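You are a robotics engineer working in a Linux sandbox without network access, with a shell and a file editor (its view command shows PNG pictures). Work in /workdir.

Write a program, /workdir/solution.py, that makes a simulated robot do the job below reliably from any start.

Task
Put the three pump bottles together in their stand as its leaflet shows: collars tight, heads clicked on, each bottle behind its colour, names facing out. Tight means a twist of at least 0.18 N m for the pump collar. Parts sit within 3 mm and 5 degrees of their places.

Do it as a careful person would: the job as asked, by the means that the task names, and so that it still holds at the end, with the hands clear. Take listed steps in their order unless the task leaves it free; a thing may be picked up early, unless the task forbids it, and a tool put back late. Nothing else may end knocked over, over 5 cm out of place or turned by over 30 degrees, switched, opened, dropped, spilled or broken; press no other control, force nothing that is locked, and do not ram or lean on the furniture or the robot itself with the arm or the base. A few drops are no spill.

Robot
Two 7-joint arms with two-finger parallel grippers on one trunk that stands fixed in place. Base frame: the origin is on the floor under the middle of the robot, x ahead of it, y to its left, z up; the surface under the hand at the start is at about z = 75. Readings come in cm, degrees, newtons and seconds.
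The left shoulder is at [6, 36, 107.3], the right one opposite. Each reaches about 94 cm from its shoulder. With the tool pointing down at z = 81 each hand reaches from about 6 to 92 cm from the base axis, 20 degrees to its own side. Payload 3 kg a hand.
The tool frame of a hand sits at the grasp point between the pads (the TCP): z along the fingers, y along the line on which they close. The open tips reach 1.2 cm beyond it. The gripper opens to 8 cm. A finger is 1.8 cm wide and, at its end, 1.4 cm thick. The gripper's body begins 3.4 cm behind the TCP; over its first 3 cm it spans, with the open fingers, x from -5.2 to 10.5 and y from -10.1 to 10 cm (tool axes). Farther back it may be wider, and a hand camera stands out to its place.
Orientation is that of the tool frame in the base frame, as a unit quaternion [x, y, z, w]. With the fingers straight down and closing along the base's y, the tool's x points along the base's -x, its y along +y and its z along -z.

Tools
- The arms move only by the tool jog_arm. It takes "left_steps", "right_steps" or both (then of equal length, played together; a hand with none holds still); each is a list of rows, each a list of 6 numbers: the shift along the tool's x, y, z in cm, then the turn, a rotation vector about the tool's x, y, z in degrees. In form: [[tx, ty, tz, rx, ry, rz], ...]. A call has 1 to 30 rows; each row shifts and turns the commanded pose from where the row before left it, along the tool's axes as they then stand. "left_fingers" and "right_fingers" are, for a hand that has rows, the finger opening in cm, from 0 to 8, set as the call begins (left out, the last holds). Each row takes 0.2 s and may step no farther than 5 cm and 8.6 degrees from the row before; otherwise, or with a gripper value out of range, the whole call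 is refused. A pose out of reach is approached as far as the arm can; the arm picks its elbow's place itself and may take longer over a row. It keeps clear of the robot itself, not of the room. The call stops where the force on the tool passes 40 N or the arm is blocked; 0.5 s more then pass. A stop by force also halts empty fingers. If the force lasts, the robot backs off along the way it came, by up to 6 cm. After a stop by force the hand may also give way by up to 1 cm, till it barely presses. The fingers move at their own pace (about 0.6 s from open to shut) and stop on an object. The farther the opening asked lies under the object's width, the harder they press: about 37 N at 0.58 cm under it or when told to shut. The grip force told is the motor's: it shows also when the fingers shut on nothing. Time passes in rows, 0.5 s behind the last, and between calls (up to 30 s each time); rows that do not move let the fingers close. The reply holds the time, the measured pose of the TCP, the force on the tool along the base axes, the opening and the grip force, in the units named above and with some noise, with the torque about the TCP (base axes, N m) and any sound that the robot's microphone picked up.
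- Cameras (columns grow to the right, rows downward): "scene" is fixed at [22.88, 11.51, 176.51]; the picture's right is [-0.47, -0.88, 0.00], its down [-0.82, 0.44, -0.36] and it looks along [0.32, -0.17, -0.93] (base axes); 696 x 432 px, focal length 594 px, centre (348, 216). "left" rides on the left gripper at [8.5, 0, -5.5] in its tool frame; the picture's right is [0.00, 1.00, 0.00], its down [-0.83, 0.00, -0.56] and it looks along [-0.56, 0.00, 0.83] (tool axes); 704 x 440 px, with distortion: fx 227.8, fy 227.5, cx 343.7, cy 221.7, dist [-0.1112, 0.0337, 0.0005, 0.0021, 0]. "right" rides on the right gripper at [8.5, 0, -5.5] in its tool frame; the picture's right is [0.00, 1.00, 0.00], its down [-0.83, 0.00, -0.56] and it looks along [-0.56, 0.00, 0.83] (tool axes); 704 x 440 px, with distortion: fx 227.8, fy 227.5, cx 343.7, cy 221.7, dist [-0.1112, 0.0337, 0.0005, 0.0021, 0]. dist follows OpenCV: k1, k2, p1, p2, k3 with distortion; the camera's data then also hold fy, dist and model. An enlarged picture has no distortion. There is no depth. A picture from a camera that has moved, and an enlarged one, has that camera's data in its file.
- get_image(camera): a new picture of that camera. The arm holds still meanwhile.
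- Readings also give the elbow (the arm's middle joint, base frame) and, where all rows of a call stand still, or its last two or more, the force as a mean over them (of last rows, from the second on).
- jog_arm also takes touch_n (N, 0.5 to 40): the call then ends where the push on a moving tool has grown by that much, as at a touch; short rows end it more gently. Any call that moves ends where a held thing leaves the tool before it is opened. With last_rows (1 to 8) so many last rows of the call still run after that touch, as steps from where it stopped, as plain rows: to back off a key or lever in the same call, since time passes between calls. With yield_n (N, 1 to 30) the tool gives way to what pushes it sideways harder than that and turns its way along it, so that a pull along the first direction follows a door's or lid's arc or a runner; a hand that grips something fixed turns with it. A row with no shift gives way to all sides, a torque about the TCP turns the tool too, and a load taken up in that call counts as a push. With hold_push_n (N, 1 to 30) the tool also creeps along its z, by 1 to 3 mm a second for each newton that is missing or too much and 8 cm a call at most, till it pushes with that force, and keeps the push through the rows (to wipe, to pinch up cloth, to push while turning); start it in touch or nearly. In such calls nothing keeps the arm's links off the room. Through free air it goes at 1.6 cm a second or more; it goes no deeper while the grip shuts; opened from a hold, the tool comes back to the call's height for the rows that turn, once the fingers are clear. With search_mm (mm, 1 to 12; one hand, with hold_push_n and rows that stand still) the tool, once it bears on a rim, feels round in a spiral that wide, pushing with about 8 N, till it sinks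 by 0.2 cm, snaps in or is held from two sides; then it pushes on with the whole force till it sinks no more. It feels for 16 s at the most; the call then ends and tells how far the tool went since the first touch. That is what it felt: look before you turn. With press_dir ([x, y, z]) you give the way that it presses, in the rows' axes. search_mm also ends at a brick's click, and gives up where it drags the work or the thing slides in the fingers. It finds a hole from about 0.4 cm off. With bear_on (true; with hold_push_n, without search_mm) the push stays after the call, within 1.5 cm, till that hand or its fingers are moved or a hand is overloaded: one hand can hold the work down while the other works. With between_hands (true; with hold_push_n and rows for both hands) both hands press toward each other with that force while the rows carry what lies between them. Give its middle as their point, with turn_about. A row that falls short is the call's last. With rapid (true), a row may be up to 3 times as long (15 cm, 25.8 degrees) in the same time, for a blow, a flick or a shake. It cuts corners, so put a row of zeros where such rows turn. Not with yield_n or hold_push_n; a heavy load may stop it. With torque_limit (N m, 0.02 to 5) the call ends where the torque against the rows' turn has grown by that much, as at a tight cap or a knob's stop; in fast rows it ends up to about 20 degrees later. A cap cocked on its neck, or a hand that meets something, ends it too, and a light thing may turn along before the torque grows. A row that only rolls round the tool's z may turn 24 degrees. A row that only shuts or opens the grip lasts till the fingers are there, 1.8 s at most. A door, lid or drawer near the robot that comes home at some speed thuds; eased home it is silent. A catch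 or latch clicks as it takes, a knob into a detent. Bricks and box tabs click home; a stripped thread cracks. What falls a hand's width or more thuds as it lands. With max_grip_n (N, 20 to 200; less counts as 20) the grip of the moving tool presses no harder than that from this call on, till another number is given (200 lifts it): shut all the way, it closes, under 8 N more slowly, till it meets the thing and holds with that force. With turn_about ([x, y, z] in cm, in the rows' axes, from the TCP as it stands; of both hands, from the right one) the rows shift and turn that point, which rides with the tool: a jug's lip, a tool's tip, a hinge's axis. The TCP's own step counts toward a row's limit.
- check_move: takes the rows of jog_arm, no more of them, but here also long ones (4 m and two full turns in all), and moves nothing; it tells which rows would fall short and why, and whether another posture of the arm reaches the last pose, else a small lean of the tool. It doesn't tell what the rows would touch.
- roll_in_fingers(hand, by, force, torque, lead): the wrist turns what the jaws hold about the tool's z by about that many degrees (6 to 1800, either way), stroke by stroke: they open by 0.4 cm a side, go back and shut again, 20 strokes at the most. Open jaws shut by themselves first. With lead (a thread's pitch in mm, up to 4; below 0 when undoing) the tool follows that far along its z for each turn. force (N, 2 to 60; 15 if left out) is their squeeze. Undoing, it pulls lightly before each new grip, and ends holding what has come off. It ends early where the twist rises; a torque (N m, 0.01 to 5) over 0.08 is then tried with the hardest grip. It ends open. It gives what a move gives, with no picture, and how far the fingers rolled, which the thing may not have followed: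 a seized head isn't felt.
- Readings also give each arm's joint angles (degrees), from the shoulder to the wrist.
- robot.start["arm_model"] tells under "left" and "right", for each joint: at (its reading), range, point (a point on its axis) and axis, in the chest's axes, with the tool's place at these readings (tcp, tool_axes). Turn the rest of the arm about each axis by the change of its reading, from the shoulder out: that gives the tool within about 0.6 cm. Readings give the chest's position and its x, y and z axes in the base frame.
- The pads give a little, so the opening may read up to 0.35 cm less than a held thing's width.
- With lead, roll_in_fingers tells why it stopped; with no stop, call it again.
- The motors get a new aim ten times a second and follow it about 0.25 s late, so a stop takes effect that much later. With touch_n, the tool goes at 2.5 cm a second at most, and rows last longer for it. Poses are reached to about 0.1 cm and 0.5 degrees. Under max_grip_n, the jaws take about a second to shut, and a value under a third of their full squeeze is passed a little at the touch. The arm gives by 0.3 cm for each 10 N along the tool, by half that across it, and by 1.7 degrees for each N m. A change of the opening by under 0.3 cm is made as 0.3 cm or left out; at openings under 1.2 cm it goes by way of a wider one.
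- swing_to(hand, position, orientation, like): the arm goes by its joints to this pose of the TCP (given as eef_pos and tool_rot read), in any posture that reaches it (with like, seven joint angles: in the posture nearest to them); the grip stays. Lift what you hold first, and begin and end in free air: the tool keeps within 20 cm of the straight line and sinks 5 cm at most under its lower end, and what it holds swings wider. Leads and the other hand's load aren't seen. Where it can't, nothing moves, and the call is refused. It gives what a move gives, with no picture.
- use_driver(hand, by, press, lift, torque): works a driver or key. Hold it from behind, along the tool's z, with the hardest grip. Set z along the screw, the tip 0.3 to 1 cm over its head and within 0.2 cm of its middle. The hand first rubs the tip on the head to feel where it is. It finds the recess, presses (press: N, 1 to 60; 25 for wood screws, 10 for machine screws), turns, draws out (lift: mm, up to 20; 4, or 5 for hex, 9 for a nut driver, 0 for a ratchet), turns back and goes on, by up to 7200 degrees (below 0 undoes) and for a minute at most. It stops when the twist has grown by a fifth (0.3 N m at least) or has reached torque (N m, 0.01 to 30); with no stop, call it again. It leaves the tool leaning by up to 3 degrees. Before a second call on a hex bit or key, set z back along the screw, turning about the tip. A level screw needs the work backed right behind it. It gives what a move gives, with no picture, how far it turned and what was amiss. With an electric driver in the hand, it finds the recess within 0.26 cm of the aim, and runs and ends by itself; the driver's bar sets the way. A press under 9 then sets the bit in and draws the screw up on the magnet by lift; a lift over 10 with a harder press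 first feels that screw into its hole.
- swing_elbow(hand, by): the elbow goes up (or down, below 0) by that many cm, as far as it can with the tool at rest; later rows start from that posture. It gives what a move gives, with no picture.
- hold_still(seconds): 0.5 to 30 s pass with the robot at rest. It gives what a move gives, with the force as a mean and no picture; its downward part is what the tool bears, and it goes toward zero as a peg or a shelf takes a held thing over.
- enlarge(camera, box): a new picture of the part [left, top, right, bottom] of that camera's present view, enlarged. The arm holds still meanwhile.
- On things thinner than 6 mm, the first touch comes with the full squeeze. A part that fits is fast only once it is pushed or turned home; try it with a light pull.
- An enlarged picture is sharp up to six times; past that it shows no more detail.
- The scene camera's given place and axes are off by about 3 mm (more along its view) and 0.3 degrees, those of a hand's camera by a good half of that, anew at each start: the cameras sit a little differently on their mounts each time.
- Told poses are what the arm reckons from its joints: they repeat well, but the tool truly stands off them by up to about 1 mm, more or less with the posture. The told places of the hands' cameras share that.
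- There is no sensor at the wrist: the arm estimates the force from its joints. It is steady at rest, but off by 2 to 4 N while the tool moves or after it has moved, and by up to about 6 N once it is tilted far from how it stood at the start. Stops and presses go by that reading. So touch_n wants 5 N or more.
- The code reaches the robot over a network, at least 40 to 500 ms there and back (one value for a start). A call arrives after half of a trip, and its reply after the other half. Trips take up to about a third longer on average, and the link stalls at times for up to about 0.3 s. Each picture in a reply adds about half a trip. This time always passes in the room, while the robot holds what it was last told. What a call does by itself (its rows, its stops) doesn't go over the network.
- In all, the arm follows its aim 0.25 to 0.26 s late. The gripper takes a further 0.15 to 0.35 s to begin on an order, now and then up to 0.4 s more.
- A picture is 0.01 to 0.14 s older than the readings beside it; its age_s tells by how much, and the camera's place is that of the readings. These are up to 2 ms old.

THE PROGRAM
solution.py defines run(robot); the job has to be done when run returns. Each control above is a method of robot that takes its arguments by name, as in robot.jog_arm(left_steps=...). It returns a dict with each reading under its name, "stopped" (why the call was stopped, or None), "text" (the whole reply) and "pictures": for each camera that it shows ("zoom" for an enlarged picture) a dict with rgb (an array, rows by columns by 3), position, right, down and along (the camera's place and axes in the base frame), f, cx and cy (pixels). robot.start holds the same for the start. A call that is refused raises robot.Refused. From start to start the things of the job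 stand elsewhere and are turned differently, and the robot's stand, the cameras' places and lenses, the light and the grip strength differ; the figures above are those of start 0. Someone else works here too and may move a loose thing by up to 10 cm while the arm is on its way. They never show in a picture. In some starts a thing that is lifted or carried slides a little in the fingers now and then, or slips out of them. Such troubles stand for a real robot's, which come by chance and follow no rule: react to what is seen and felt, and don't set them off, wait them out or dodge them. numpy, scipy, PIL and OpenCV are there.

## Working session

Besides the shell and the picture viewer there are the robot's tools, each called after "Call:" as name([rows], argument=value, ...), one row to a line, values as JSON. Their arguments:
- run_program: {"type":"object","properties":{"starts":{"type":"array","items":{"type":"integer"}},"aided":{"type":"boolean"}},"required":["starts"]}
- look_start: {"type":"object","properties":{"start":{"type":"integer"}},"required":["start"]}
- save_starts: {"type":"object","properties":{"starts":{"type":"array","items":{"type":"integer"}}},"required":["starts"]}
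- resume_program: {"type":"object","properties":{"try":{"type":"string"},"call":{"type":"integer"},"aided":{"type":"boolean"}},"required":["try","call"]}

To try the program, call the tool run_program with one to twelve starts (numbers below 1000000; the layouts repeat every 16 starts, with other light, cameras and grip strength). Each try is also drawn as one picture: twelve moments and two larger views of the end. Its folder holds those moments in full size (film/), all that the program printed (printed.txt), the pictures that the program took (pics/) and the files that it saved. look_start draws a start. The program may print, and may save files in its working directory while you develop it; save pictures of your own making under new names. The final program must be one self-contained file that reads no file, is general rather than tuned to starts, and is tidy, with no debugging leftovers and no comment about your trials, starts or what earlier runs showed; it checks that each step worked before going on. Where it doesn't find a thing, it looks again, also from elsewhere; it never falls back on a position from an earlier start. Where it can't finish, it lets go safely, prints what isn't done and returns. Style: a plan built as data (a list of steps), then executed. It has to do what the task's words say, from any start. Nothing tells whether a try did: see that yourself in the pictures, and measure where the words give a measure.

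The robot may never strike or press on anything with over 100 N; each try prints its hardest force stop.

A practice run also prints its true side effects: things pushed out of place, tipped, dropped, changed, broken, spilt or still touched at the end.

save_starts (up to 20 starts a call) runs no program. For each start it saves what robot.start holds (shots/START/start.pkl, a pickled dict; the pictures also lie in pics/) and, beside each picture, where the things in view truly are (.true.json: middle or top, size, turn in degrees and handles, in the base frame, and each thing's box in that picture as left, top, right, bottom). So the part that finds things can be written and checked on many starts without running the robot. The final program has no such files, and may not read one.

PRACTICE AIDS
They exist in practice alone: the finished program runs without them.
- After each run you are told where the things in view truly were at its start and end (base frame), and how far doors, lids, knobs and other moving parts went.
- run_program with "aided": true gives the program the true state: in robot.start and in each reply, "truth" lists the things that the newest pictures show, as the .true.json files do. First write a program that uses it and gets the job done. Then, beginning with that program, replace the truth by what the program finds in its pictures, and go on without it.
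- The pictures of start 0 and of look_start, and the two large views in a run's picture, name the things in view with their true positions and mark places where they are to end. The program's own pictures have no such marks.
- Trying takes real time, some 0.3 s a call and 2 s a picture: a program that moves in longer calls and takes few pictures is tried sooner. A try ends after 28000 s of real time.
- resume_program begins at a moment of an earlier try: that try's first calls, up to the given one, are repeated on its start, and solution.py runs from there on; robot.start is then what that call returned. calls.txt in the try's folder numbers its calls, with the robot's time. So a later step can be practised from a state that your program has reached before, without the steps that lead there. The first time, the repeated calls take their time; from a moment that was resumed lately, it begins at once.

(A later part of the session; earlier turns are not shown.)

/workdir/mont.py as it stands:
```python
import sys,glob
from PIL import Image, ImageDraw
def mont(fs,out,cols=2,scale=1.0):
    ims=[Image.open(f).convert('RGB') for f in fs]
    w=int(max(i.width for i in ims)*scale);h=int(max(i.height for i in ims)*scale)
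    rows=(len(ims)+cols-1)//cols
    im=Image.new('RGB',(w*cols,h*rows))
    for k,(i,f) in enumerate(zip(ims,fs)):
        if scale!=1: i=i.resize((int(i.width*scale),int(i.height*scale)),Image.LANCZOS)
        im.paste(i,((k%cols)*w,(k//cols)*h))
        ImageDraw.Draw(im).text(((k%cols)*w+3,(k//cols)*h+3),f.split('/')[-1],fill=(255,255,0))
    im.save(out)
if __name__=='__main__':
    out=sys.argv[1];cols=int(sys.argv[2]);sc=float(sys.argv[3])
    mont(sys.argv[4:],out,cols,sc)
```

Call:
run_program(starts=[112,113,114,115,116,117,118,119,120,121,124,127], aided=false)

```text
start 112: the program ran to its end; ended at 1456 s after 1157 calls; force stops 0; side effects: none; picture: runs/028_start112/film.png
truly, at the start (base frame, cm): refill bottle middle [66.0, 8.5, 82.4], turned -90.0 degrees; pump chamber middle [66.0, -26.5, 82.5], turned -90.0 degrees; pump spring middle [51.9, 2.8, 77.7], turned -165.0 degrees; pump piston middle [56.8, 5.5, 78.3], turned -48.0 degrees; refill bottle middle [66.0, 16.9, 82.4], turned -86.0 degrees; pump chamber middle [66.0, -34.0, 82.5], turned -90.0 degrees; pump spring middle [41.2, 20.8, 77.7], turned 23.0 degrees; pump piston middle [40.6, 17.7, 78.3], turned -146.0 degrees; refill bottle middle [65.5, 26.5, 82.4], turned -82.0 degrees; pump chamber middle [66.0, -41.5, 82.5], turned -90.0 degrees; pump spring middle [60.6, 16.4, 77.7], turned 20.0 degrees; pump piston middle [48.1, 5.2, 78.3], turned -31.0 degrees; drip tray middle [46.5, -10.5, 77.0], turned -54.0 degrees; name strip middle [43.5, 16.0, 77.6], turned -90.0 degrees; pump collar middle [57.0, -26.5, 77.6], turned -90.0 degrees; pump head middle [47.1, -26.5, 77.2], turned -90.0 degrees
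truly, at the end (base frame, cm): refill bottle middle [63.7, -1.6, 83.2], turned -90.0 degrees; pump chamber middle [63.7, -1.6, 84.3], turned -92.0 degrees; pump spring middle [63.7, -16.4, 87.9], turned -156.0 degrees; pump piston middle [63.7, -9.0, 91.5], turned -137.0 degrees; refill bottle middle [63.7, -9.0, 83.2], turned -90.0 degrees; pump chamber middle [63.7, -9.0, 84.3], turned -91.0 degrees; pump piston middle [63.6, -1.6, 91.5], turned -148.0 degrees; refill bottle middle [63.6, -16.4, 83.2], turned -90.0 degrees; pump spring middle [63.6, -9.0, 87.9], turned 23.0 degrees; pump piston middle [63.6, -16.4, 91.5], turned -22.0 degrees; drip tray middle [58.5, -9.1, 78.6], turned 90.0 degrees; name strip middle [56.0, -9.0, 79.2], turned -90.0 degrees; pump collar middle [63.7, -1.6, 89.6], turned -114.0 degrees; pump head middle [62.3, -1.6, 93.6], turned -90.0 degrees; pump collar middle [63.7, -9.0, 89.6], turned -98.0 degrees; pump head middle [62.3, -9.0, 93.7], turned -90.0 degrees
All steps are done.

start 113: the program ran to its end; ended at 2233 s after 1329 calls; force stops 0; side effects: none; picture: runs/028_start113/film.png
truly, at the start (base frame, cm): refill bottle middle [76.0, 8.5, 82.4], turned -90.0 degrees; pump chamber middle [76.0, -26.5, 82.5], turned -90.0 degrees; pump spring middle [62.5, 14.3, 77.7], turned 2.0 degrees; pump piston middle [66.2, 26.8, 78.3], turned -59.0 degrees; refill bottle middle [76.0, 16.9, 82.4], turned -86.0 degrees; pump chamber middle [76.0, -34.0, 82.5], turned -90.0 degrees; pump spring middle [62.6, 18.4, 77.7], turned -52.0 degrees; pump piston middle [48.8, 22.5, 77.1], turned 159.0 degrees; refill bottle middle [76.0, 25.3, 82.4], turned -93.0 degrees; pump chamber middle [76.0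, -41.5, 82.5], turned -90.0 degrees; pump spring middle [69.7, 8.3, 77.7], turned -75.0 degrees; pump piston middle [57.1, 19.8, 78.3], turned 34.0 degrees; drip tray middle [54.1, -5.6, 77.0], turned -60.0 degrees; name strip middle [53.5, 16.0, 77.6], turned -90.0 degrees; pump collar middle [67.0, -26.5, 77.6], turned -90.0 degrees; pump head middle [57.1, -26.5, 77.2], turned -90.0 degrees
truly, at the end (base frame, cm): refill bottle middle [73.8, -1.6, 83.2], turned -90.0 degrees; pump chamber middle [73.7, -1.6, 84.3], turned -90.0 degrees; pump spring middle [73.7, -8.9, 87.9], turned 8.0 degrees; pump piston middle [73.7, -1.6, 91.5], turned -58.0 degrees; refill bottle middle [73.7, -9.0, 83.2], turned -89.0 degrees; pump chamber middle [73.7, -9.0, 84.3], turned -90.0 degrees; pump spring middle [73.7, -1.5, 87.9], turned -53.0 degrees; pump piston middle [73.7, -9.0, 91.5], turned 160.0 degrees; refill bottle middle [73.8, -16.4, 83.2], turned -90.0 degrees; pump spring middle [73.8, -16.5, 87.9], turned -69.0 degrees; pump piston middle [73.8, -16.4, 91.5], turned 33.0 degrees; drip tray middle [68.6, -9.0, 78.6], turned -90.0 degrees; name strip middle [66.0, -9.0, 79.2], turned -90.0 degrees; pump collar middle [73.8, -1.6, 89.6], turned -99.0 degrees; pump head middle [72.4, -1.6, 93.7], turned -90.0 degrees; pump collar middle [73.7, -9.0, 89.6], turned -180.0 degrees
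All steps are done.

start 114: the program ran to its end; ended at 1723 s after 1265 calls; force stops 0; side effects: none; picture: runs/028_start114/film.png
truly, at the start (base frame, cm): refill bottle middle [61.0, 13.5, 82.4], turned -90.0 degrees; pump chamber middle [61.0, -21.5, 82.5], turned -90.0 degrees; pump spring middle [41.4, 16.6, 77.7], turned -12.0 degrees; pump piston middle [41.1, 26.8, 78.3], turned 110.0 degrees; refill bottle middle [61.0, 21.9, 82.4], turned -86.0 degrees; pump chamber middle [61.0, -29.0, 82.5], turned -90.0 degrees; pump spring middle [52.2, 34.6, 77.7], turned 128.0 degrees; pump piston middle [36.4, 0.7, 78.3], turned -17.0 degrees; refill bottle middle [61.0, 30.3, 82.4], turned -93.0 degrees; pump chamber middle [61.0, -36.5, 82.5], turned -90.0 degrees; pump spring middle [40.1, 35.1, 77.7], turned -55.0 degrees; pump piston middle [53.8, 13.3, 78.3], turned 70.0 degrees; drip tray middle [42.3, -1.3, 77.0], turned 98.0 degrees; name strip middle [38.5, 21.0, 77.6], turned -90.0 degrees; pump collar middle [51.8, -23.3, 77.6], turned -93.0 degrees; pump head middle [42.1, -21.5, 77.2], turned -90.0 degrees
truly, at the end (base frame, cm): refill bottle middle [58.7, 3.4, 83.2], turned -89.0 degrees; pump chamber middle [58.7, 3.4, 84.3], turned -88.0 degrees; pump spring middle [58.7, -11.4, 87.9], turned -11.0 degrees; pump piston middle [58.7, 3.4, 91.5], turned 110.0 degrees; refill bottle middle [58.7, -4.0, 83.2], turned -90.0 degrees; pump chamber middle [58.8, -4.0, 84.3], turned -84.0 degrees; pump spring middle [58.8, -4.0, 87.9], turned 134.0 degrees; pump piston middle [58.7, -11.4, 91.5], turned -17.0 degrees; refill bottle middle [58.7, -11.4, 83.2], turned -90.0 degrees; pump spring middle [58.7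, 3.4, 87.9], turned -53.0 degrees; pump piston middle [58.7, -4.0, 91.5], turned 90.0 degrees; drip tray middle [53.5, -4.0, 78.6], turned 90.0 degrees; name strip middle [51.0, -4.0, 79.2], turned -90.0 degrees; pump collar middle [58.7, 3.4, 89.6], turned -130.0 degrees; pump head middle [57.4, 3.4, 93.7], turned -90.0 degrees; pump collar middle [58.7, -4.0, 89.6], turned -93.0 degrees
put in the blue bottle: the left arm stopped: stopped in row 4 (left hand): the held thing left the tool; the commanded pose is now the measured one
put in the name strip: the name strip does not sit in its place
All steps are done.

start 115: the program ran to its end; ended at 1588 s after 1252 calls; force stops 0; side effects: none; picture: runs/028_start115/film.png
truly, at the start (base frame, cm): refill bottle middle [66.0, 13.5, 82.4], turned -90.0 degrees; pump chamber middle [66.0, -21.5, 82.5], turned -90.0 degrees; pump spring middle [56.3, 35.4, 77.7], turned -175.0 degrees; pump piston middle [50.6, 9.5, 78.3], turned 105.0 degrees; refill bottle middle [66.0, 21.9, 82.4], turned -86.0 degrees; pump chamber middle [66.0, -29.0, 82.5], turned -90.0 degrees; pump spring middle [39.9, 9.1, 77.7], turned -2.0 degrees; pump piston middle [60.1, 25.3, 78.3], turned 126.0 degrees; refill bottle middle [66.0, 30.3, 82.4], turned -93.0 degrees; pump chamber middle [66.0, -36.5, 82.5], turned -90.0 degrees; pump spring middle [53.7, 29.3, 77.7], turned -38.0 degrees; pump piston middle [38.5, 14.8, 77.1], turned -13.0 degrees; drip tray middle [44.0, -5.6, 77.0], turned -50.0 degrees; name strip middle [43.5, 21.0, 77.6], turned -90.0 degrees; pump collar middle [57.0, -21.5, 77.6], turned -90.0 degrees; pump head middle [47.1, -21.5, 77.2], turned -90.0 degrees
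truly, at the end (base frame, cm): refill bottle middle [63.7, 3.4, 83.2], turned -90.0 degrees; pump chamber middle [63.7, 3.4, 84.3], turned -90.0 degrees; pump spring middle [63.8, 3.5, 87.9], turned -163.0 degrees; pump piston middle [63.6, -11.4, 91.5], turned 103.0 degrees; refill bottle middle [63.7, -4.0, 83.2], turned -90.0 degrees; pump chamber middle [63.8, -4.0, 84.3], turned -86.0 degrees; pump spring middle [63.6, -11.4, 87.9], turned -4.0 degrees; pump piston middle [63.7, 3.4, 91.5], turned 126.0 degrees; refill bottle middle [63.6, -11.4, 83.2], turned -90.0 degrees; pump chamber middle [63.7, -11.4, 84.3], turned -91.0 degrees; pump spring middle [63.9, -4.0, 87.9], turned -34.0 degrees; pump piston middle [63.7, -4.0, 91.5], turned -9.0 degrees; drip tray middle [58.4, -4.0, 78.6], turned 90.0 degrees; name strip middle [56.0, -4.0, 79.2], turned -90.0 degrees; pump collar middle [63.7, 3.4, 89.6], turned -98.0 degrees; pump head middle [62.4, 3.4, 93.6], turned -90.0 degrees
tighten the collar (middle): the cream bottle is not where it was
click on the head (right): neither hand can take the head
All steps are done.

start 116: the program ran to its end; ended at 1520 s after 1168 calls; force stops 0; side effects: none; picture: runs/028_start116/film.png
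truly, at the start (base frame, cm): refill bottle middle [76.0, 3.5, 82.4], turned -90.0 degrees; pump chamber middle [76.0, -31.5, 82.5], turned -90.0 degrees; pump spring middle [59.7, -12.5, 77.7], turned 164.0 degrees; pump piston middle [55.6, -25.4, 78.3], turned 140.0 degrees; refill bottle middle [76.0, 11.9, 82.4], turned -86.0 degrees; pump chamber middle [76.0, -39.0, 82.5], turned -90.0 degrees; pump spring middle [67.6, 16.9, 77.7], turned -114.0 degrees; pump piston middle [65.9, 25.8, 78.3], turned 122.0 degrees; refill bottle middle [76.0, 20.3, 82.4], turned -93.0 degrees; pump chamber middle [76.0, -46.5, 82.5], turned -90.0 degrees; pump spring middle [50.7, -4.8, 77.7], turned -32.0 degrees; pump piston middle [60.2, -0.6, 78.3], turned -98.0 degrees; drip tray middle [50.2, -19.3, 77.0], turned -91.0 degrees; name strip middle [53.5, 11.0, 77.6], turned -90.0 degrees; pump collar middle [67.0, -31.5, 77.6], turned -90.0 degrees; pump head middle [57.1, -31.5, 77.2], turned -90.0 degrees
truly, at the end (base frame, cm): refill bottle middle [73.7, -6.6, 83.2], turned -90.0 degrees; pump chamber middle [73.7, -6.7, 84.3], turned -91.0 degrees; pump spring middle [73.8, -21.4, 87.9], turned 147.0 degrees; pump piston middle [73.8, -21.4, 91.5], turned 148.0 degrees; refill bottle middle [73.7, -14.0, 83.2], turned -89.0 degrees; pump chamber middle [73.7, -14.0, 84.3], turned -90.0 degrees; pump spring middle [73.7, -6.7, 87.9], turned -130.0 degrees; pump piston middle [73.7, -6.7, 91.5], turned 91.0 degrees; refill bottle middle [73.7, -21.4, 83.2], turned -90.0 degrees; pump spring middle [73.8, -13.9, 87.9], turned -42.0 degrees; pump piston middle [73.7, -13.9, 91.5], turned -97.0 degrees; drip tray middle [68.5, -13.9, 78.6], turned -90.0 degrees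; name strip middle [66.0, -14.1, 79.2], turned -90.0 degrees; pump collar middle [73.7, -6.6, 89.6], turned -97.0 degrees; pump head middle [72.3, -6.7, 93.7], turned -90.0 degrees; pump collar middle [73.7, -14.0, 89.6], turned -102.0 degrees
All steps are done.

start 117: the program ran to its end; ended at 883 s after 569 calls; force stops 0; side effects: none; picture: runs/028_start117/film.png
truly, at the start (base frame, cm): refill bottle middle [61.0, 18.5, 82.4], turned -90.0 degrees; pump chamber middle [61.0, -16.5, 82.5], turned -90.0 degrees; pump spring middle [45.3, -2.0, 77.7], turned 24.0 degrees; pump piston middle [52.9, 28.0, 78.3], turned -66.0 degrees; refill bottle middle [61.0, 26.9, 82.4], turned -86.0 degrees; pump chamber middle [61.0, -24.0, 82.5], turned -90.0 degrees; pump spring middle [35.1, 9.2, 77.7], turned -136.0 degrees; pump piston middle [48.3, 37.5, 78.3], turned 13.0 degrees; refill bottle middle [59.7, 35.7, 82.4], turned -77.0 degrees; pump chamber middle [61.0, -31.5, 82.5], turned -90.0 degrees; pump spring middle [45.1, 37.6, 77.7], turned 168.0 degrees; pump piston middle [54.4, 18.6, 78.3], turned -4.0 degrees; drip tray middle [35.2, -3.3, 77.0], turned -95.0 degrees; name strip middle [38.5, 26.0, 77.6], turned -90.0 degrees; pump collar middle [51.1, -16.4, 77.6], turned -36.0 degrees; pump head middle [42.1, -16.5, 77.2], turned -90.0 degrees
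truly, at the end (base frame, cm): refill bottle middle [58.7, 8.5, 83.2], turned -90.0 degrees; pump chamber middle [58.7, 8.5, 84.3], turned -90.0 degrees; pump spring middle [45.3, -2.0, 77.7], turned 24.0 degrees; pump piston middle [52.9, 28.0, 78.3], turned -66.0 degrees; refill bottle middle [55.8, -16.9, 78.8], turned -6.0 degrees; pump chamber middle [61.0, -24.0, 82.5], turned -91.0 degrees; pump spring middle [35.1, 9.2, 77.7], turned -136.0 degrees; pump piston middle [48.3, 37.5, 78.3], turned 13.0 degrees; refill bottle middle [58.6, -6.4, 83.2], turned -88.0 degrees; pump chamber middle [61.0, -31.5, 82.5], turned -90.0 degrees; pump spring middle [45.1, 37.6, 77.7], turned 168.0 degrees; pump piston middle [54.4, 18.6, 78.3], turned -4.0 degrees; drip tray middle [35.2, -3.3, 77.0], turned -95.0 degrees; name strip middle [38.5, 26.0, 77.6], turned -90.0 degrees; pump collar middle [50.7, -16.4, 77.6], turned -35.0 degrees; pump head middle [42.1, -16.5, 77.2], turned -90.0 degrees
put in the chamber (middle): the chamber does not sit in the fingers as it should
put in the chamber (middle): the cream bottle is not where it was
put in the cream bottle: the cream bottle is not seen in its place
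put in the cream bottle: neither hand can take the cream bottle
put in the cream bottle: neither hand can take the cream bottle
put in the cream bottle: neither hand can take the cream bottle
put in the cream bottle: neither hand can take the cream bottle
put in the cream bottle: neither hand can take the cream bottle
put in the cream bottle: neither hand can take the cream bottle
put in the cream bottle: neither hand can take the cream bottle
Not done: put in the cream bottle, put in the chamber (middle), put in the chamber (right), put in the spring (left), put in the spring (middle), put in the spring (right), put in the piston (left), put in the piston (middle), put in the piston (right), tighten the collar (left), tighten the collar (middle), tighten the collar (right), click on the head (left), click on the head (middle), click on the head (right), put in the drip tray, put in the name strip

start 118: the program ran to its end; ended at 1842 s after 1424 calls; force stops 0; side effects: none; picture: runs/028_start118/film.png
truly, at the start (base frame, cm): refill bottle middle [76.0, 18.5, 82.4], turned -90.0 degrees; pump chamber middle [76.0, -16.5, 82.5], turned -90.0 degrees; pump spring middle [61.6, 13.8, 77.7], turned -60.0 degrees; pump piston middle [68.7, 44.2, 75.6], turned -25.0 degrees; refill bottle middle [76.0, 26.9, 82.4], turned -86.0 degrees; pump chamber middle [76.0, -24.0, 82.5], turned -90.0 degrees; pump spring middle [52.4, 0.3, 77.7], turned -175.0 degrees; pump piston middle [48.5, 14.6, 77.1], turned 1.0 degrees; refill bottle middle [76.0, 35.3, 82.4], turned -93.0 degrees; pump chamber middle [76.0, -31.5, 82.5], turned -90.0 degrees; pump spring middle [64.5, 39.9, 77.7], turned -99.0 degrees; pump piston middle [64.7,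 27.2, 78.3], turned -143.0 degrees; drip tray middle [56.0, 1.0, 77.0], turned -90.0 degrees; name strip middle [53.5, 26.0, 77.6], turned -90.0 degrees; pump collar middle [67.0, -16.5, 77.6], turned -90.0 degrees; pump head middle [57.1, -16.5, 77.2], turned -90.0 degrees
truly, at the end (base frame, cm): refill bottle middle [73.7, 8.4, 83.2], turned -90.0 degrees; pump chamber middle [73.7, 8.4, 84.3], turned -89.0 degrees; pump spring middle [73.6, 1.0, 87.9], turned -17.0 degrees; pump piston middle [73.7, -6.3, 91.5], turned -87.0 degrees; refill bottle middle [73.7, 1.0, 83.2], turned -90.0 degrees; pump chamber middle [73.7, 1.0, 84.3], turned -90.0 degrees; pump spring middle [73.7, -6.3, 87.9], turned 123.0 degrees; pump piston middle [73.6, 1.0, 91.5], turned 15.0 degrees; refill bottle middle [73.7, -6.4, 83.2], turned -90.0 degrees; pump chamber middle [73.7, -6.4, 84.3], turned -91.0 degrees; pump spring middle [73.6, 8.4, 87.9], turned -97.0 degrees; pump piston middle [73.7, 8.4, 91.5], turned -144.0 degrees; drip tray middle [68.5, 1.0, 78.6], turned -90.0 degrees; name strip middle [66.0, 1.0, 79.2], turned -90.0 degrees; pump collar middle [73.7, 8.4, 89.6], turned -114.0 degrees; pump head middle [72.3, 8.4, 93.7], turned -90.0 degrees
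put in the chamber (middle): the chamber does not sit in its place
tighten the collar (middle): the cream bottle is not where it was
tighten the collar (right): the right arm stopped: stopped in row 7 (right hand): the held thing left the tool; the commanded pose is now the measured one
All steps are done.

start 119: the program ran to its end; ended at 1795 s after 1146 calls; force stops 0; side effects: none; picture: runs/028_start119/film.png
truly, at the start (base frame, cm): refill bottle middle [61.0, 18.5, 82.4], turned -90.0 degrees; pump chamber middle [61.0, -16.5, 82.5], turned -90.0 degrees; pump spring middle [43.5, 12.1, 77.7], turned 3.0 degrees; pump piston middle [36.7, -12.6, 78.3], turned 24.0 degrees; refill bottle middle [61.0, 26.9, 82.4], turned -86.0 degrees; pump chamber middle [61.0, -24.0, 82.5], turned -90.0 degrees; pump spring middle [36.2, 29.0, 77.7], turned -73.0 degrees; pump piston middle [53.9, 32.8, 78.3], turned -123.0 degrees; refill bottle middle [61.0, 35.3, 82.4], turned -93.0 degrees; pump chamber middle [61.0, -31.5, 82.5], turned -90.0 degrees; pump spring middle [55.2, 41.9, 76.5], turned 6.0 degrees; pump piston middle [39.0, 40.5, 78.3], turned 5.0 degrees; drip tray middle [39.2, -0.4, 77.0], turned -104.0 degrees; name strip middle [38.5, 26.0, 77.6], turned -90.0 degrees; pump collar middle [52.0, -16.5, 77.6], turned -90.0 degrees; pump head middle [43.0, -17.0, 77.2], turned 83.0 degrees
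truly, at the end (base frame, cm): refill bottle middle [58.7, 8.4, 83.2], turned -89.0 degrees; pump chamber middle [58.7, 8.4, 84.3], turned -82.0 degrees; pump spring middle [58.6, -6.3, 87.9], turned -27.0 degrees; pump piston middle [58.6, -6.3, 91.5], turned 85.0 degrees; refill bottle middle [58.7, 1.0, 83.2], turned -89.0 degrees; pump chamber middle [58.8, 1.0, 84.3], turned -88.0 degrees; pump spring middle [58.7, 1.0, 87.9], turned -71.0 degrees; pump piston middle [58.7, 0.9, 91.5], turned -121.0 degrees; refill bottle middle [58.6, -6.4, 83.2], turned -89.0 degrees; pump spring middle [58.7, 8.5, 87.9], turned 15.0 degrees; pump piston middle [58.7, 8.4, 91.5], turned 15.0 degrees; drip tray middle [53.4, 1.0, 78.6], turned -90.0 degrees; name strip middle [51.0, 1.0, 79.2], turned -90.0 degrees; pump collar middle [58.7, 8.4, 89.6], turned -102.0 degrees; pump head middle [57.4, 8.4, 93.6], turned -90.0 degrees; pump collar middle [58.7, 1.0, 89.6], turned -101.0 degrees
All steps are done.

start 120: the program ran to its end; ended at 1581 s after 1083 calls; force stops 0; side effects: pb collar0 on the floor; picture: runs/028_start120/film.png
truly, at the start (base frame, cm): refill bottle middle [71.0, 8.5, 82.4], turned -90.0 degrees; pump chamber middle [71.0, -26.5, 82.5], turned -90.0 degrees; pump spring middle [52.2, -12.5, 77.7], turned -170.0 degrees; pump piston middle [75.2, -4.9, 78.3], turned 146.0 degrees; refill bottle middle [71.0, 16.9, 82.4], turned -86.0 degrees; pump chamber middle [71.0, -34.0, 82.5], turned -90.0 degrees; pump spring middle [45.6, -5.3, 77.7], turned 37.0 degrees; pump piston middle [44.9, 16.7, 78.3], turned 88.0 degrees; refill bottle middle [71.0, 25.3, 82.4], turned -93.0 degrees; pump chamber middle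 [71.0, -41.5, 82.5], turned -90.0 degrees; pump spring middle [63.9, 27.8, 77.7], turned 42.0 degrees; pump piston middle [51.5, 22.4, 78.3], turned 129.0 degrees; drip tray middle [56.3, -13.0, 77.0], turned -86.0 degrees; name strip middle [48.5, 16.0, 77.6], turned -90.0 degrees; pump collar middle [62.0, -26.5, 77.6], turned -90.0 degrees; pump head middle [52.1, -26.5, 77.2], turned -90.0 degrees
truly, at the end (base frame, cm): refill bottle middle [68.7, -1.6, 83.2], turned -90.0 degrees; pump chamber middle [68.7, -1.6, 84.3], turned -97.0 degrees; pump spring middle [68.8, -16.4, 87.9], turned -171.0 degrees; pump piston middle [68.7, -16.4, 91.5], turned 164.0 degrees; refill bottle middle [68.7, -9.0, 83.2], turned -90.0 degrees; pump chamber middle [68.8, -9.0, 84.3], turned -92.0 degrees; pump spring middle [68.8, -9.0, 87.9], turned 31.0 degrees; pump piston middle [68.7, -9.1, 91.5], turned 79.0 degrees; refill bottle middle [68.7, -16.4, 83.2], turned -90.0 degrees; pump chamber middle [68.7, -16.4, 84.3], turned -90.0 degrees; pump spring middle [68.8, -1.6, 87.9], turned 35.0 degrees; pump piston middle [68.7, -1.6, 91.5], turned 122.0 degrees; drip tray middle [56.3, -13.0, 77.0], turned -86.0 degrees; name strip middle [48.5, 16.0, 77.6], turned -90.0 degrees; pump collar middle [23.2, -19.0, 1.4], turned -65.0 degrees; pump head middle [52.1, -26.5, 77.2], turned -90.0 degrees
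tighten the collar (left): the right arm stopped: stopped in row 6 (right hand): the held thing left the tool; the commanded pose is now the measured one
tighten the collar (right): no collar was found
tighten the collar (right): no collar was found
tighten the collar (right): no collar was found
tighten the collar (right): no collar was found
tighten the collar (right): no collar was found
tighten the collar (right): no collar was found
tighten the collar (right): no collar was found
tighten the collar (right): no collar was found
Not done: tighten the collar (right), click on the head (left), click on the head (middle), click on the head (right), put in the drip tray, put in the name strip

start 121: the program ran to its end; ended at 1442 s after 1134 calls; force stops 0; side effects: none; picture: runs/028_start121/film.png
truly, at the start (base frame, cm): refill bottle middle [66.0, 3.5, 82.4], turned -90.0 degrees; pump chamber middle [66.0, -31.5, 82.5], turned -90.0 degrees; pump spring middle [60.6, 11.8, 77.7], turned 10.0 degrees; pump piston middle [52.3, -20.7, 78.3], turned 130.0 degrees; refill bottle middle [66.0, 11.9, 82.4], turned -86.0 degrees; pump chamber middle [66.0, -39.0, 82.5], turned -90.0 degrees; pump spring middle [46.4, 26.5, 76.6], turned -32.0 degrees; pump piston middle [56.7, 8.7, 78.3], turned -166.0 degrees; refill bottle middle [66.0, 20.3, 82.4], turned -93.0 degrees; pump chamber middle [66.0, -46.5, 82.5], turned -90.0 degrees; pump spring middle [46.6, 14.5, 77.7], turned -153.0 degrees; pump piston middle [58.7, 24.6, 78.3], turned -74.0 degrees; drip tray middle [43.9, -18.1, 77.0], turned 113.0 degrees; name strip middle [43.5, 11.0, 77.6], turned -90.0 degrees; pump collar middle [57.0, -31.5, 77.6], turned -90.0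 degrees; pump head middle [47.1, -31.5, 77.2], turned -90.0 degrees
truly, at the end (base frame, cm): refill bottle middle [63.7, -6.7, 83.2], turned -90.0 degrees; pump chamber middle [63.7, -6.6, 84.3], turned -88.0 degrees; pump spring middle [63.7, -21.5, 87.9], turned 11.0 degrees; pump piston middle [63.7, -21.4, 91.5], turned 130.0 degrees; refill bottle middle [63.7, -14.0, 83.2], turned -90.0 degrees; pump chamber middle [63.7, -14.0, 84.3], turned -94.0 degrees; pump spring middle [63.7, -6.6, 87.9], turned 45.0 degrees; pump piston middle [63.7, -14.0, 91.5], turned -171.0 degrees; refill bottle middle [63.6, -21.4, 83.2], turned -90.0 degrees; pump chamber middle [63.6, -21.4, 84.3], turned -88.0 degrees; pump spring middle [63.7, -13.9, 87.9], turned -141.0 degrees; pump piston middle [63.7, -6.6, 91.5], turned -73.0 degrees; drip tray middle [58.5, -14.0, 78.6], turned 90.0 degrees; name strip middle [56.0, -14.0, 79.2], turned -90.0 degrees; pump collar middle [63.7, -6.7, 89.6], turned -114.0 degrees; pump head middle [62.3, -6.6, 93.7], turned -90.0 degrees
All steps are done.

start 124: the program ran to its end; ended at 1835 s after 1254 calls; force stops 0; side effects: none; picture: runs/028_start124/film.png
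truly, at the start (base frame, cm): refill bottle middle [61.0, 13.5, 82.4], turned -90.0 degrees; pump chamber middle [61.0, -21.5, 82.5], turned -90.0 degrees; pump spring middle [32.9, 11.5, 75.6], turned 78.0 degrees; pump piston middle [41.5, 23.6, 78.3], turned -75.0 degrees; refill bottle middle [61.0, 21.9, 82.4], turned -86.0 degrees; pump chamber middle [61.0, -29.0, 82.5], turned -90.0 degrees; pump spring middle [42.5, 20.0, 77.7], turned -59.0 degrees; pump piston middle [45.9, -0.8, 78.3], turned 132.0 degrees; refill bottle middle [61.0, 30.3, 82.4], turned -93.0 degrees; pump chamber middle [61.0, -36.5, 82.5], turned -90.0 degrees; pump spring middle [65.3, -2.9, 77.7], turned 90.0 degrees; pump piston middle [35.1, 23.9, 78.3], turned -24.0 degrees; drip tray middle [39.3, -7.7, 77.0], turned 77.0 degrees; name strip middle [38.5, 21.0, 77.6], turned -90.0 degrees; pump collar middle [52.0, -21.5, 77.6], turned -90.0 degrees; pump head middle [45.1, -23.6, 77.2], turned 12.0 degrees
truly, at the end (base frame, cm): refill bottle middle [58.7, 3.4, 83.2], turned -90.0 degrees; pump chamber middle [58.7, 3.4, 84.3], turned -92.0 degrees; pump piston middle [58.7, -4.0, 91.5], turned -76.0 degrees; refill bottle middle [58.7, -4.0, 83.2], turned -90.0 degrees; pump chamber middle [58.7, -4.0, 84.3], turned -91.0 degrees; pump spring middle [58.6, 3.4, 87.9], turned -120.0 degrees; pump piston middle [58.6, -11.4, 91.5], turned 128.0 degrees; refill bottle middle [58.6, -11.4, 83.2], turned -89.0 degrees; pump spring middle [58.8, -4.1, 87.9], turned 90.0 degrees; pump piston middle [58.7, 3.4, 91.5], turned -27.0 degrees; drip tray middle [53.5, -4.0, 78.6], turned -90.0 degrees; name strip middle [51.0, -4.0, 79.2], turned -90.0 degrees; pump collar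 middle [58.7, 3.4, 89.6], turned -131.0 degrees; pump head middle [57.3, 3.4, 93.6], turned -90.0 degrees; pump collar middle [58.7, -4.0, 89.6], turned -115.0 degrees; pump head middle [57.3, -4.0, 93.6], turned -90.0 degrees
put in the spring (right): there is no room to take the spring
All steps are done.

start 127: the program ran to its end; ended at 1694 s after 1257 calls; force stops 0; side effects: none; picture: runs/028_start127/film.png
truly, at the start (base frame, cm): refill bottle middle [61.0, 13.5, 82.4], turned -90.0 degrees; pump chamber middle [61.0, -21.5, 82.5], turned -90.0 degrees; pump spring middle [42.3, 10.5, 77.7], turned -41.0 degrees; pump piston middle [34.6, 27.8, 78.3], turned 40.0 degrees; refill bottle middle [61.0, 21.9, 82.4], turned -86.0 degrees; pump chamber middle [61.0, -29.0, 82.5], turned -90.0 degrees; pump spring middle [50.3, 17.0, 77.7], turned -123.0 degrees; pump piston middle [50.1, 26.7, 78.3], turned -47.0 degrees; refill bottle middle [61.0, 30.3, 82.4], turned -93.0 degrees; pump chamber middle [61.0, -36.5, 82.5], turned -90.0 degrees; pump spring middle [47.5, 14.4, 77.7], turned -88.0 degrees; pump piston middle [50.6, 12.8, 78.3], turned -140.0 degrees; drip tray middle [33.4, -6.6, 76.6], turned -87.0 degrees; name strip middle [38.5, 21.0, 77.6], turned -90.0 degrees; pump collar middle [52.0, -21.5, 77.6], turned -90.0 degrees; pump head middle [41.9, -20.2, 77.2], turned 179.0 degrees
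truly, at the end (base frame, cm): refill bottle middle [58.6, 3.4, 83.2], turned -90.0 degrees; pump chamber middle [58.6, 3.4, 84.3], turned -87.0 degrees; pump spring middle [58.7, -11.4, 87.9], turned -36.0 degrees; pump piston middle [58.6, 3.4, 91.5], turned 41.0 degrees; refill bottle middle [58.7, -4.0, 83.2], turned -90.0 degrees; pump chamber middle [58.7, -4.0, 84.3], turned -92.0 degrees; pump spring middle [58.7, 3.4, 87.9], turned -151.0 degrees; pump piston middle [58.7, -3.9, 91.5], turned -50.0 degrees; refill bottle middle [58.6, -11.4, 83.2], turned -89.0 degrees; pump spring middle [58.6, -4.0, 87.9], turned -91.0 degrees; pump piston middle [58.6, -11.4, 91.5], turned -143.0 degrees; drip tray middle [53.5, -4.0, 78.6], turned 90.0 degrees; name strip middle [51.0, -4.0, 79.2], turned -90.0 degrees; pump collar middle [58.6, 3.4, 89.6], turned -99.0 degrees; pump head middle [57.3, -11.4, 93.7], turned -90.0 degrees; pump collar middle [58.7, -4.0, 89.6], turned -95.0 degrees
All steps are done.
```

```bash
cd /workdir; grep -n "TROUBLE" -B14 runs/028_start117/log.txt | cut -c1-220 | grep -v -E "route|settled" | head -70
```

```text
104-[215 p46 248s] relocated chamber <[ 60.92 -24.01  76.16] yaw -0.0 lean 0.3> moved [-0.01  0.02 -0.08] 0 0.90 
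106-[220 p46 254s] gripped chamber 1.81 [0.5 1.2 0.7]
109-[231 p50 262s] hold chamber kept [ 0.05 -0.    0.02] 0.27 slid [ 0.04 -0.    0.03] 0.28 [0.86 0.86] 
110-[231 p50 262s] relocated cream bottle <[58.54  1.01 77.01] yaw -0.5 lean 0.3> moved [-0.13 -0.13 -0.08] 0 0.92 
112-[236 p50 275s] stop right stopped in row 5 (right hand): the force on the tool changed by as much as was asked; the  [58.37  1.   92.28] for [58.42  1.   90.88] [0.9 1.1 1. ]
113-[236 p50 275s] inserted chamber height 1.25 end 0.00 [0.9 1.1 1. ] 
116-[246 p54 283s] hold chamber kept [ 0.06 -0.02 -0.  ] 0.27 slid [ 0.07 -0.   -0.  ] 0.34 [0.39 0.4 ] 
117:[246 p54 283s] TROUBLE put in the chamber (middle) the chamber does not sit in the fingers as it should
--
131-[275 p63 316s] found stand [(0.39, [58.7, 1.0, 76.1], 0), (0.13, [58.7, -6.4, 76.2], 0)]
133-[277 p63 323s] transfer chamber <[ 60.96 -24.07  76.14] yaw 0.0 lean 0.0> right cost 0.00 open 3.55 height 0.00
136-[284 p65 329s] relocated chamber <[ 60.9  -24.05  76.16] yaw 0.0 lean 0.4> moved [-0.06  0.03  0.02] 0 0.89 
138-[290 p65 336s] gripped chamber 1.81 [0.6 0.6 0.7]
141-[301 p69 344s] hold chamber kept [ 0.19 -0.04 -0.03] 0.93 slid [ 0.19 -0.04 -0.03] 0.91 [0.87 0.87] 
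142-[301 p69 344s] relocated cream bottle <[58.43  0.87 77.05] yaw -0.0 lean 0.2> moved [-0.1  -0.14  0.08] 0 0.29 
143-[301 p69 344s] relocated cream bottle <[58.45  0.89 76.99] yaw -0.0 lean 0.1> moved [-0.08 -0.12  0.02] 0.30 0.30 
144:[301 p69 344s] TROUBLE put in the chamber (middle) the cream bottle is not where it was
--
158-[327 p78 379s] found stand [(0.4, [58.7, 1.0, 76.1], 0), (0.1, [58.6, -7.8, 76.3], 0)]
161-[334 p80 392s] relocated stand <[58.72  1.03 76.15] yaw 0.1 lean 0.7> moved [ 0.03 -0.05 -0.03] 0 0.88 
162-[334 p80 392s] relocated cream bottle <[58.8   0.36 75.46] yaw 0.1 lean 0.2> moved [ 0.08 -0.67 -1.49] 1.50 0.27 
163:[334 p80 392s] TROUBLE put in the cream bottle the cream bottle is not seen in its place
--
167-[342 p82 399s] relocated stand <[58.69  1.08 76.1 ] yaw 0.0 lean 0.4> moved [-0.03  0.05 -0.05] 0 0.89 
168-[342 p82 399s] relocated cream bottle <[58.56  1.32 77.17] yaw 0.1 lean 0.1> moved [-0.13  0.24  0.27] 1.50 0.36 
178-[360 p90 421s] found stand [(0.4, [58.8, 1.1, 76.2], 1), (0.13, [58.7, -6.4, 76.2], 1)]
179-[360 p90 421s] found cream bottle [(0.53, [56.4, -10.8, 79.0], 91), (0.09, [56.3, -13.4, 76.2], 1)]
180:[360 p90 421s] TROUBLE put in the cream bottle neither hand can take the cream bottle
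--
200-[394 p106 488s] found stand [(0.42, [58.7, 1.1, 76.2], 0), (0.16, [58.7, 8.5, 76.3], 0)]
201-[394 p106 488s] found cream bottle [(0.51, [56.4, -10.8, 78.9], 90), (0.13, [56.1, -14.5, 76.2], 1)]
202:[394 p106 488s] TROUBLE put in the cream bottle neither hand can take the cream bottle
--
222-[428 p122 558s] found stand [(0.43, [58.7, 1.1, 76.2], 0), (0.16, [58.7, 8.6, 76.3], 0)]
223-[428 p122 558s] found cream bottle [(0.5, [56.4, -10.8, 78.9], 90), (0.14, [56.0, -13.7, 76.3], 1)]
224:[428 p122 558s] TROUBLE put in the cream bottle neither hand can take the cream bottle
--
244-[462 p138 632s] found stand [(0.43, [58.7, 1.1, 76.2], 0), (0.15, [58.7, 8.6, 76.3], 0)]
245-[462 p138 632s] found cream bottle [(0.51, [56.4, -10.8, 78.9], 90), (0.13, [56.0, -13.7, 76.3], 1)]
246:[462 p138 632s] TROUBLE put in the cream bottle neither hand can take the cream bottle
--
266-[496 p154 705s] found stand [(0.43, [58.7, 1.1, 76.2], 0), (0.16, [58.7, 8.6, 76.3], 0)]
267-[496 p154 705s] found cream bottle [(0.51, [56.4, -10.8, 78.9], 90), (0.15, [56.0, -14.1, 76.2], 1)]
269:[497 p154 718s] TROUBLE put in the cream bottle neither hand can take the cream bottle
--
285-[524 p166 768s] swung right <[ 41.98 -46.88 109.99] yaw 36.9 lean 179.6> [-16.6 -32.1  -0.2 145.7   0.   66.2 -16.7]
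290-[532 p170 782s] found stand [(0.43, [58.6, 1.1, 76.3], 0), (0.16, [58.6, 8.6, 76.3], 0)]
291-[532 p170 782s] found cream bottle [(0.5, [56.4, -10.8, 79.0], 90), (0.14, [56.0, -13.6, 76.3], 1)]
293:[533 p170 795s] TROUBLE put in the cream bottle neither hand can take the cream bottle
--
309-[560 p182 845s] swung left <[ 41.99  51.99 109.98] yaw -53.1 lean 179.7> [ -9.  -29.4 -13.5 142.8  -7.   65.9 -17.8]
314-[568 p186 858s] found stand [(0.43, [58.7, 1.1, 76.2], 0), (0.16, [58.7, 8.5, 76.3], 1)]
315-[568 p186 858s] found cream bottle [(0.51, [56.4, -10.8, 79.0], 90), (0.14, [56.0, -13.8, 76.3], 1)]
316:[568 p186 858s] TROUBLE put in the cream bottle neither hand can take the cream bottle
```

View /workdir/runs/028_start117/film.png

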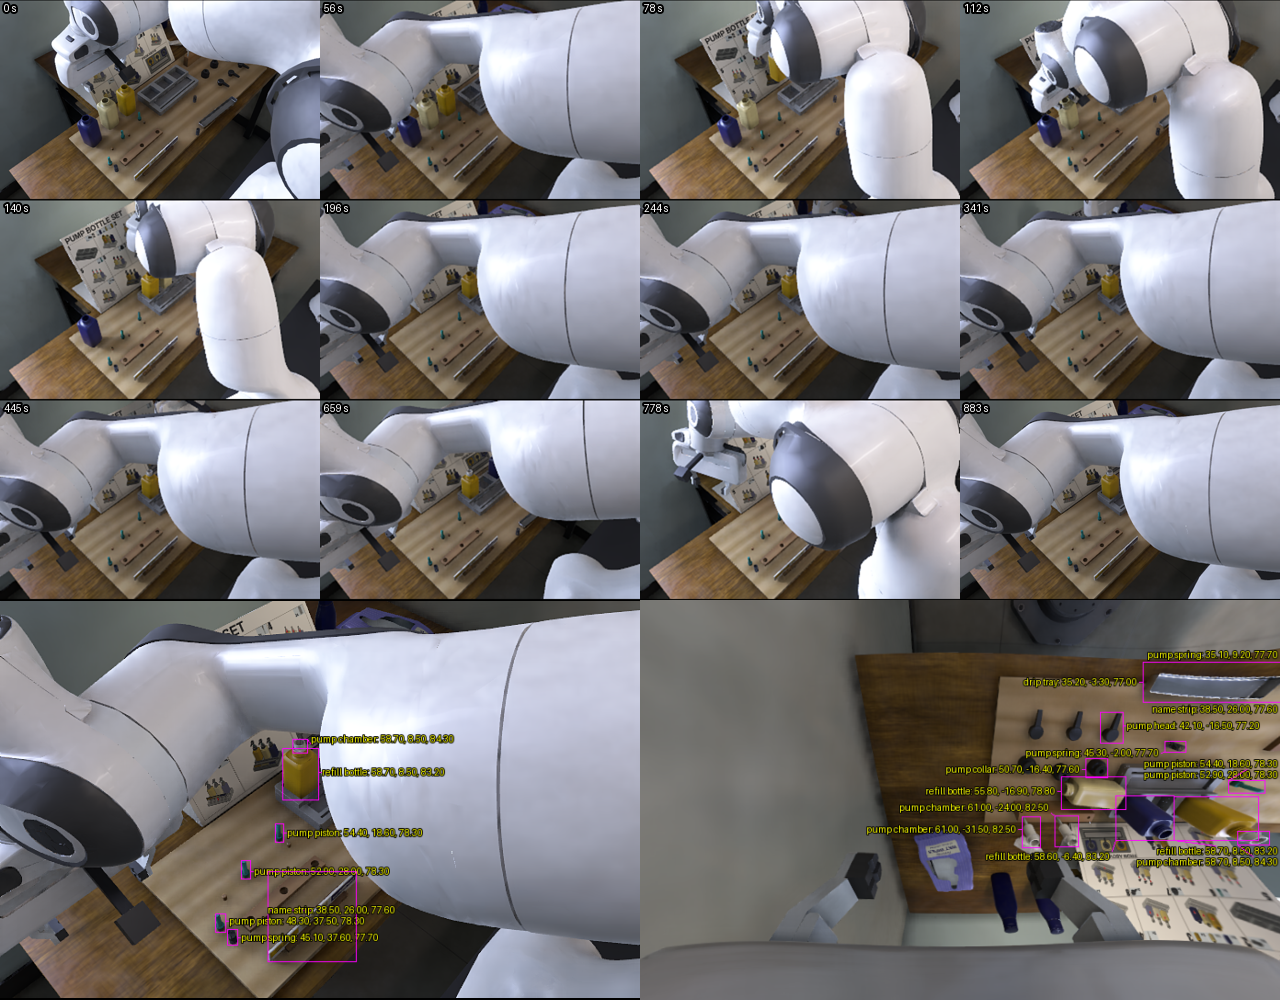

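```bash
cd /workdir; sed -n 108,122p runs/028_start117/log.txt | cut -c1-260; ls runs/028_start117 | grep -E "p5[0-9]"; grep -h "inserted chamber" runs/02[3-8]*/log.txt | awk '{print $7}' | sort -n | uniq -c | tail -12
```

```text
[227 p48 260s] route right [[58.3, 1.0, 105.5]] 0
[231 p50 262s] hold chamber kept [ 0.05 -0.    0.02] 0.27 slid [ 0.04 -0.    0.03] 0.28 [0.86 0.86] 
[231 p50 262s] relocated cream bottle <[58.54  1.01 77.01] yaw -0.5 lean 0.3> moved [-0.13 -0.13 -0.08] 0 0.92 
[234 p50 266s] settled 1 [-0.01  0.03  0.06] 0.32
[236 p50 275s] stop right stopped in row 5 (right hand): the force on the tool changed by as much as was asked; the  [58.37  1.   92.28] for [58.42  1.   90.88] [0.9 1.1 1. ]
[236 p50 275s] inserted chamber height 1.25 end 0.00 [0.9 1.1 1. ] 
[238 p50 279s] route right [[64.4, 1.0, 106.9]] 0
[242 p52 281s] route right [[58.4, 1.0, 105.4]] 0
[246 p54 283s] hold chamber kept [ 0.06 -0.02 -0.  ] 0.27 slid [ 0.07 -0.   -0.  ] 0.34 [0.39 0.4 ] 
[246 p54 283s] TROUBLE put in the chamber (middle) the chamber does not sit in the fingers as it should
[246 p54 283s] STEP put in the chamber (middle)
[246 p54 283s] route right [[61.0, -24.0, 103.5], [61.0, -24.0, 96.7]] 0
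[249 p55 287s] hold chamber kept [ 0.41  0.04 -0.02] 1.85 slid [ 0.44  0.04 -0.02] 1.99 [0.9 0.9] 
[254 p55 292s] settled 3 [-0.   -0.04  0.05] 0.13
[257 p55 300s] route right [[61.0, -24.0, 93.9], [54.9, -4.0, 104.2]] 0
k022_p50_held_chamber.jpg
k023_p50_cream_bottle.jpg
k024_p54_held_chamber.jpg
k025_p55_held_chamber.jpg
      4 -0.03
      8 -0.02
      3 -0.01
      3 -0.00
      1 0.00
      2 0.01
      1 0.03
      1 0.05
      2 0.06
      1 0.83
      1 1.22
      1 1.25
```

```bash
cd /workdir; python3 mont.py v/a.png 1 0.8 runs/028_start117/k022* runs/028_start117/k024* runs/028_start117/k025*; grep -E "inserted chamber height (0.8|1\.)" -B6 -A14 runs/02[3-8]*/log.txt | grep -v 028_start117 | cut -c1-250 | grep -v -E "route|settled"
```

```text
runs/024_start73/log.txt-[207 p50 261s] hold chamber kept [ 0.02  0.02 -0.03] 0.20 slid [-0.08  0.02 -0.01] 0.16 [0.86 0.86] [vs truth [-0.03  0.05 -0.11] yaw 0 tilt 1]
runs/024_start73/log.txt-[207 p50 261s] relocated cream bottle <[ 63.68 -13.92  76.99] yaw 0.4 lean 0.2> moved [-0.01 -0.02 -0.1 ] [0.92 0.92] [vs truth [-0.11  0.07 -0.01] yaw 0 tilt 0]
runs/024_start73/log.txt-[214 p50 275s] stop right stopped in row 30 (right hand): the force on the tool changed by as much as was asked; the [ 63.55 -13.98  92.17] for [ 63.47 -13.93  90.8 ] [ 0.4  0.7 -0.5]
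runs/024_start73/log.txt:[214 p50 275s] inserted chamber height 1.22 end 0.00 [ 0.4  0.7 -0.5] [vs truth [ 0.07  0.   -0.1 ] yaw 0 tilt 1]
runs/024_start73/log.txt-[223 p54 283s] hold chamber kept [ 0.11 -0.    0.01] 0.54 slid [ 0.1  -0.    0.01] 0.54 [0.85 0.86] [vs truth [ 0.05  0.06 -0.07] yaw 0 tilt 1]
runs/024_start73/log.txt-[223 p54 283s] relocated cream bottle <[ 63.51 -13.99  77.02] yaw 0.7 lean 0.3> moved [-0.17 -0.07  0.03] [0.91 0.91] [vs truth [-0.06  0.09  0.02] yaw 0 tilt 0]
runs/024_start73/log.txt-[228 p54 295s] inserted chamber height -0.02 end 0.00 [ 0.8 -0.3  3.5] [vs truth [-0.03  0.06 -0.1 ] yaw 0 tilt 1]
runs/024_start73/log.txt-[236 p56 302s] relocated cream bottle <[ 63.62 -14.09  76.91] yaw 0.6 lean 0.1> moved [ 0.11 -0.1  -0.11] [0.79 0.9 ] [vs truth [ 0.03  0.02 -0.09] yaw 0 tilt 0]
runs/024_start73/log.txt-[236 p56 302s] relocated chamber <[ 63.52 -14.08  77.92] yaw -0.1 lean 0.0> moved [-0.11 -0.01  0.  ] [0.88 0.9 ] [vs truth [ 0.02  0.03 -0.08] yaw 0 tilt 0]
runs/024_start73/log.txt-[236 p56 302s] CHECK put in the chamber (middle) <[-0.11 -0.01  0.01] yaw 0.0 lean 0.9> spin 0.00
runs/024_start73/log.txt-[236 p56 302s] STEP put in the chamber (right)
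runs/024_start73/log.txt-[237 p56 302s] transfer chamber <[ 65.96 -46.44  76.27] yaw 0.0 lean 0.0> right cost 0.00 open 3.55 height 0.00
--
runs/025_start84/log.txt-[236 p51 294s] hold chamber kept [ 0.05 -0.    0.  ] 0.41 slid [ 0.05 -0.    0.01] 0.45 [0.87 0.87] [vs truth [-0.02  0.01 -0.  ] yaw 0 tilt 1]
runs/025_start84/log.txt-[236 p51 294s] relocated cream bottle <[ 73.56 -14.04  76.99] yaw 0.6 lean 0.4> moved [-0.17 -0.01 -0.12] 0 0.93 [vs truth [-0.09 -0.03 -0.01] yaw 0 tilt 0]
runs/025_start84/log.txt-[244 p51 310s] stop right stopped in row 5 (right hand): the force on the tool changed by as much as was asked; the  [ 73.5  -13.95  91.82] for [ 73.35 -13.92  90.84] [-0.1 -0.8 -0.6]
runs/025_start84/log.txt:[244 p51 310s] inserted chamber height 0.83 end 0.00 [-0.1 -0.8 -0.6] [vs truth [-0.05  0.   -0.08] yaw 0 tilt 1]
runs/025_start84/log.txt-[254 p55 318s] hold chamber kept [0.12 0.02 0.01] 0.62 slid [0.11 0.01 0.02] 0.62 [0.85 0.86] [vs truth [-0.07  0.04 -0.04] yaw -1 tilt 2]
runs/025_start84/log.txt-[254 p55 318s] relocated cream bottle <[ 73.56 -13.88  77.  ] yaw -0.0 lean 0.4> moved [-0.    0.15  0.  ] 0 0.92 [vs truth [-0.1   0.01 -0.  ] yaw 0 tilt 0]
runs/025_start84/log.txt-[262 p55 334s] inserted chamber height -0.02 end 0.00 [-0.2  1.3  1. ] [vs truth [ 0.02  0.06 -0.02] yaw -1 tilt 1]
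runs/025_start84/log.txt-[271 p57 341s] relocated cream bottle <[ 73.66 -13.96  76.92] yaw -0.1 lean 0.3> moved [ 0.1  -0.07 -0.07] 0 0.81 [vs truth [-0.01 -0.05 -0.08] yaw 0 tilt 0]
runs/025_start84/log.txt-[271 p57 341s] relocated chamber <[ 73.59 -13.93  77.94] yaw -0.3 lean 0.1> moved [-0.13  0.01  0.02] 1.50 0.92 [vs truth [ 0.01 -0.04 -0.06] yaw 0 tilt 0]
runs/025_start84/log.txt-[271 p57 341s] CHECK put in the chamber (middle) <[-0.13  0.01  0.02] yaw 0.0 lean 1.3> spin 0.00
runs/025_start84/log.txt-[275 p58 344s] relocated chamber <[ 73.59 -13.88  77.96] yaw -0.3 lean 0.1> moved [-0.    0.05  0.02] 0 0.94 [vs truth [-0.    0.01 -0.04] yaw 0 tilt 0]
runs/025_start84/log.txt-[275 p58 344s] EMPTY
--
```

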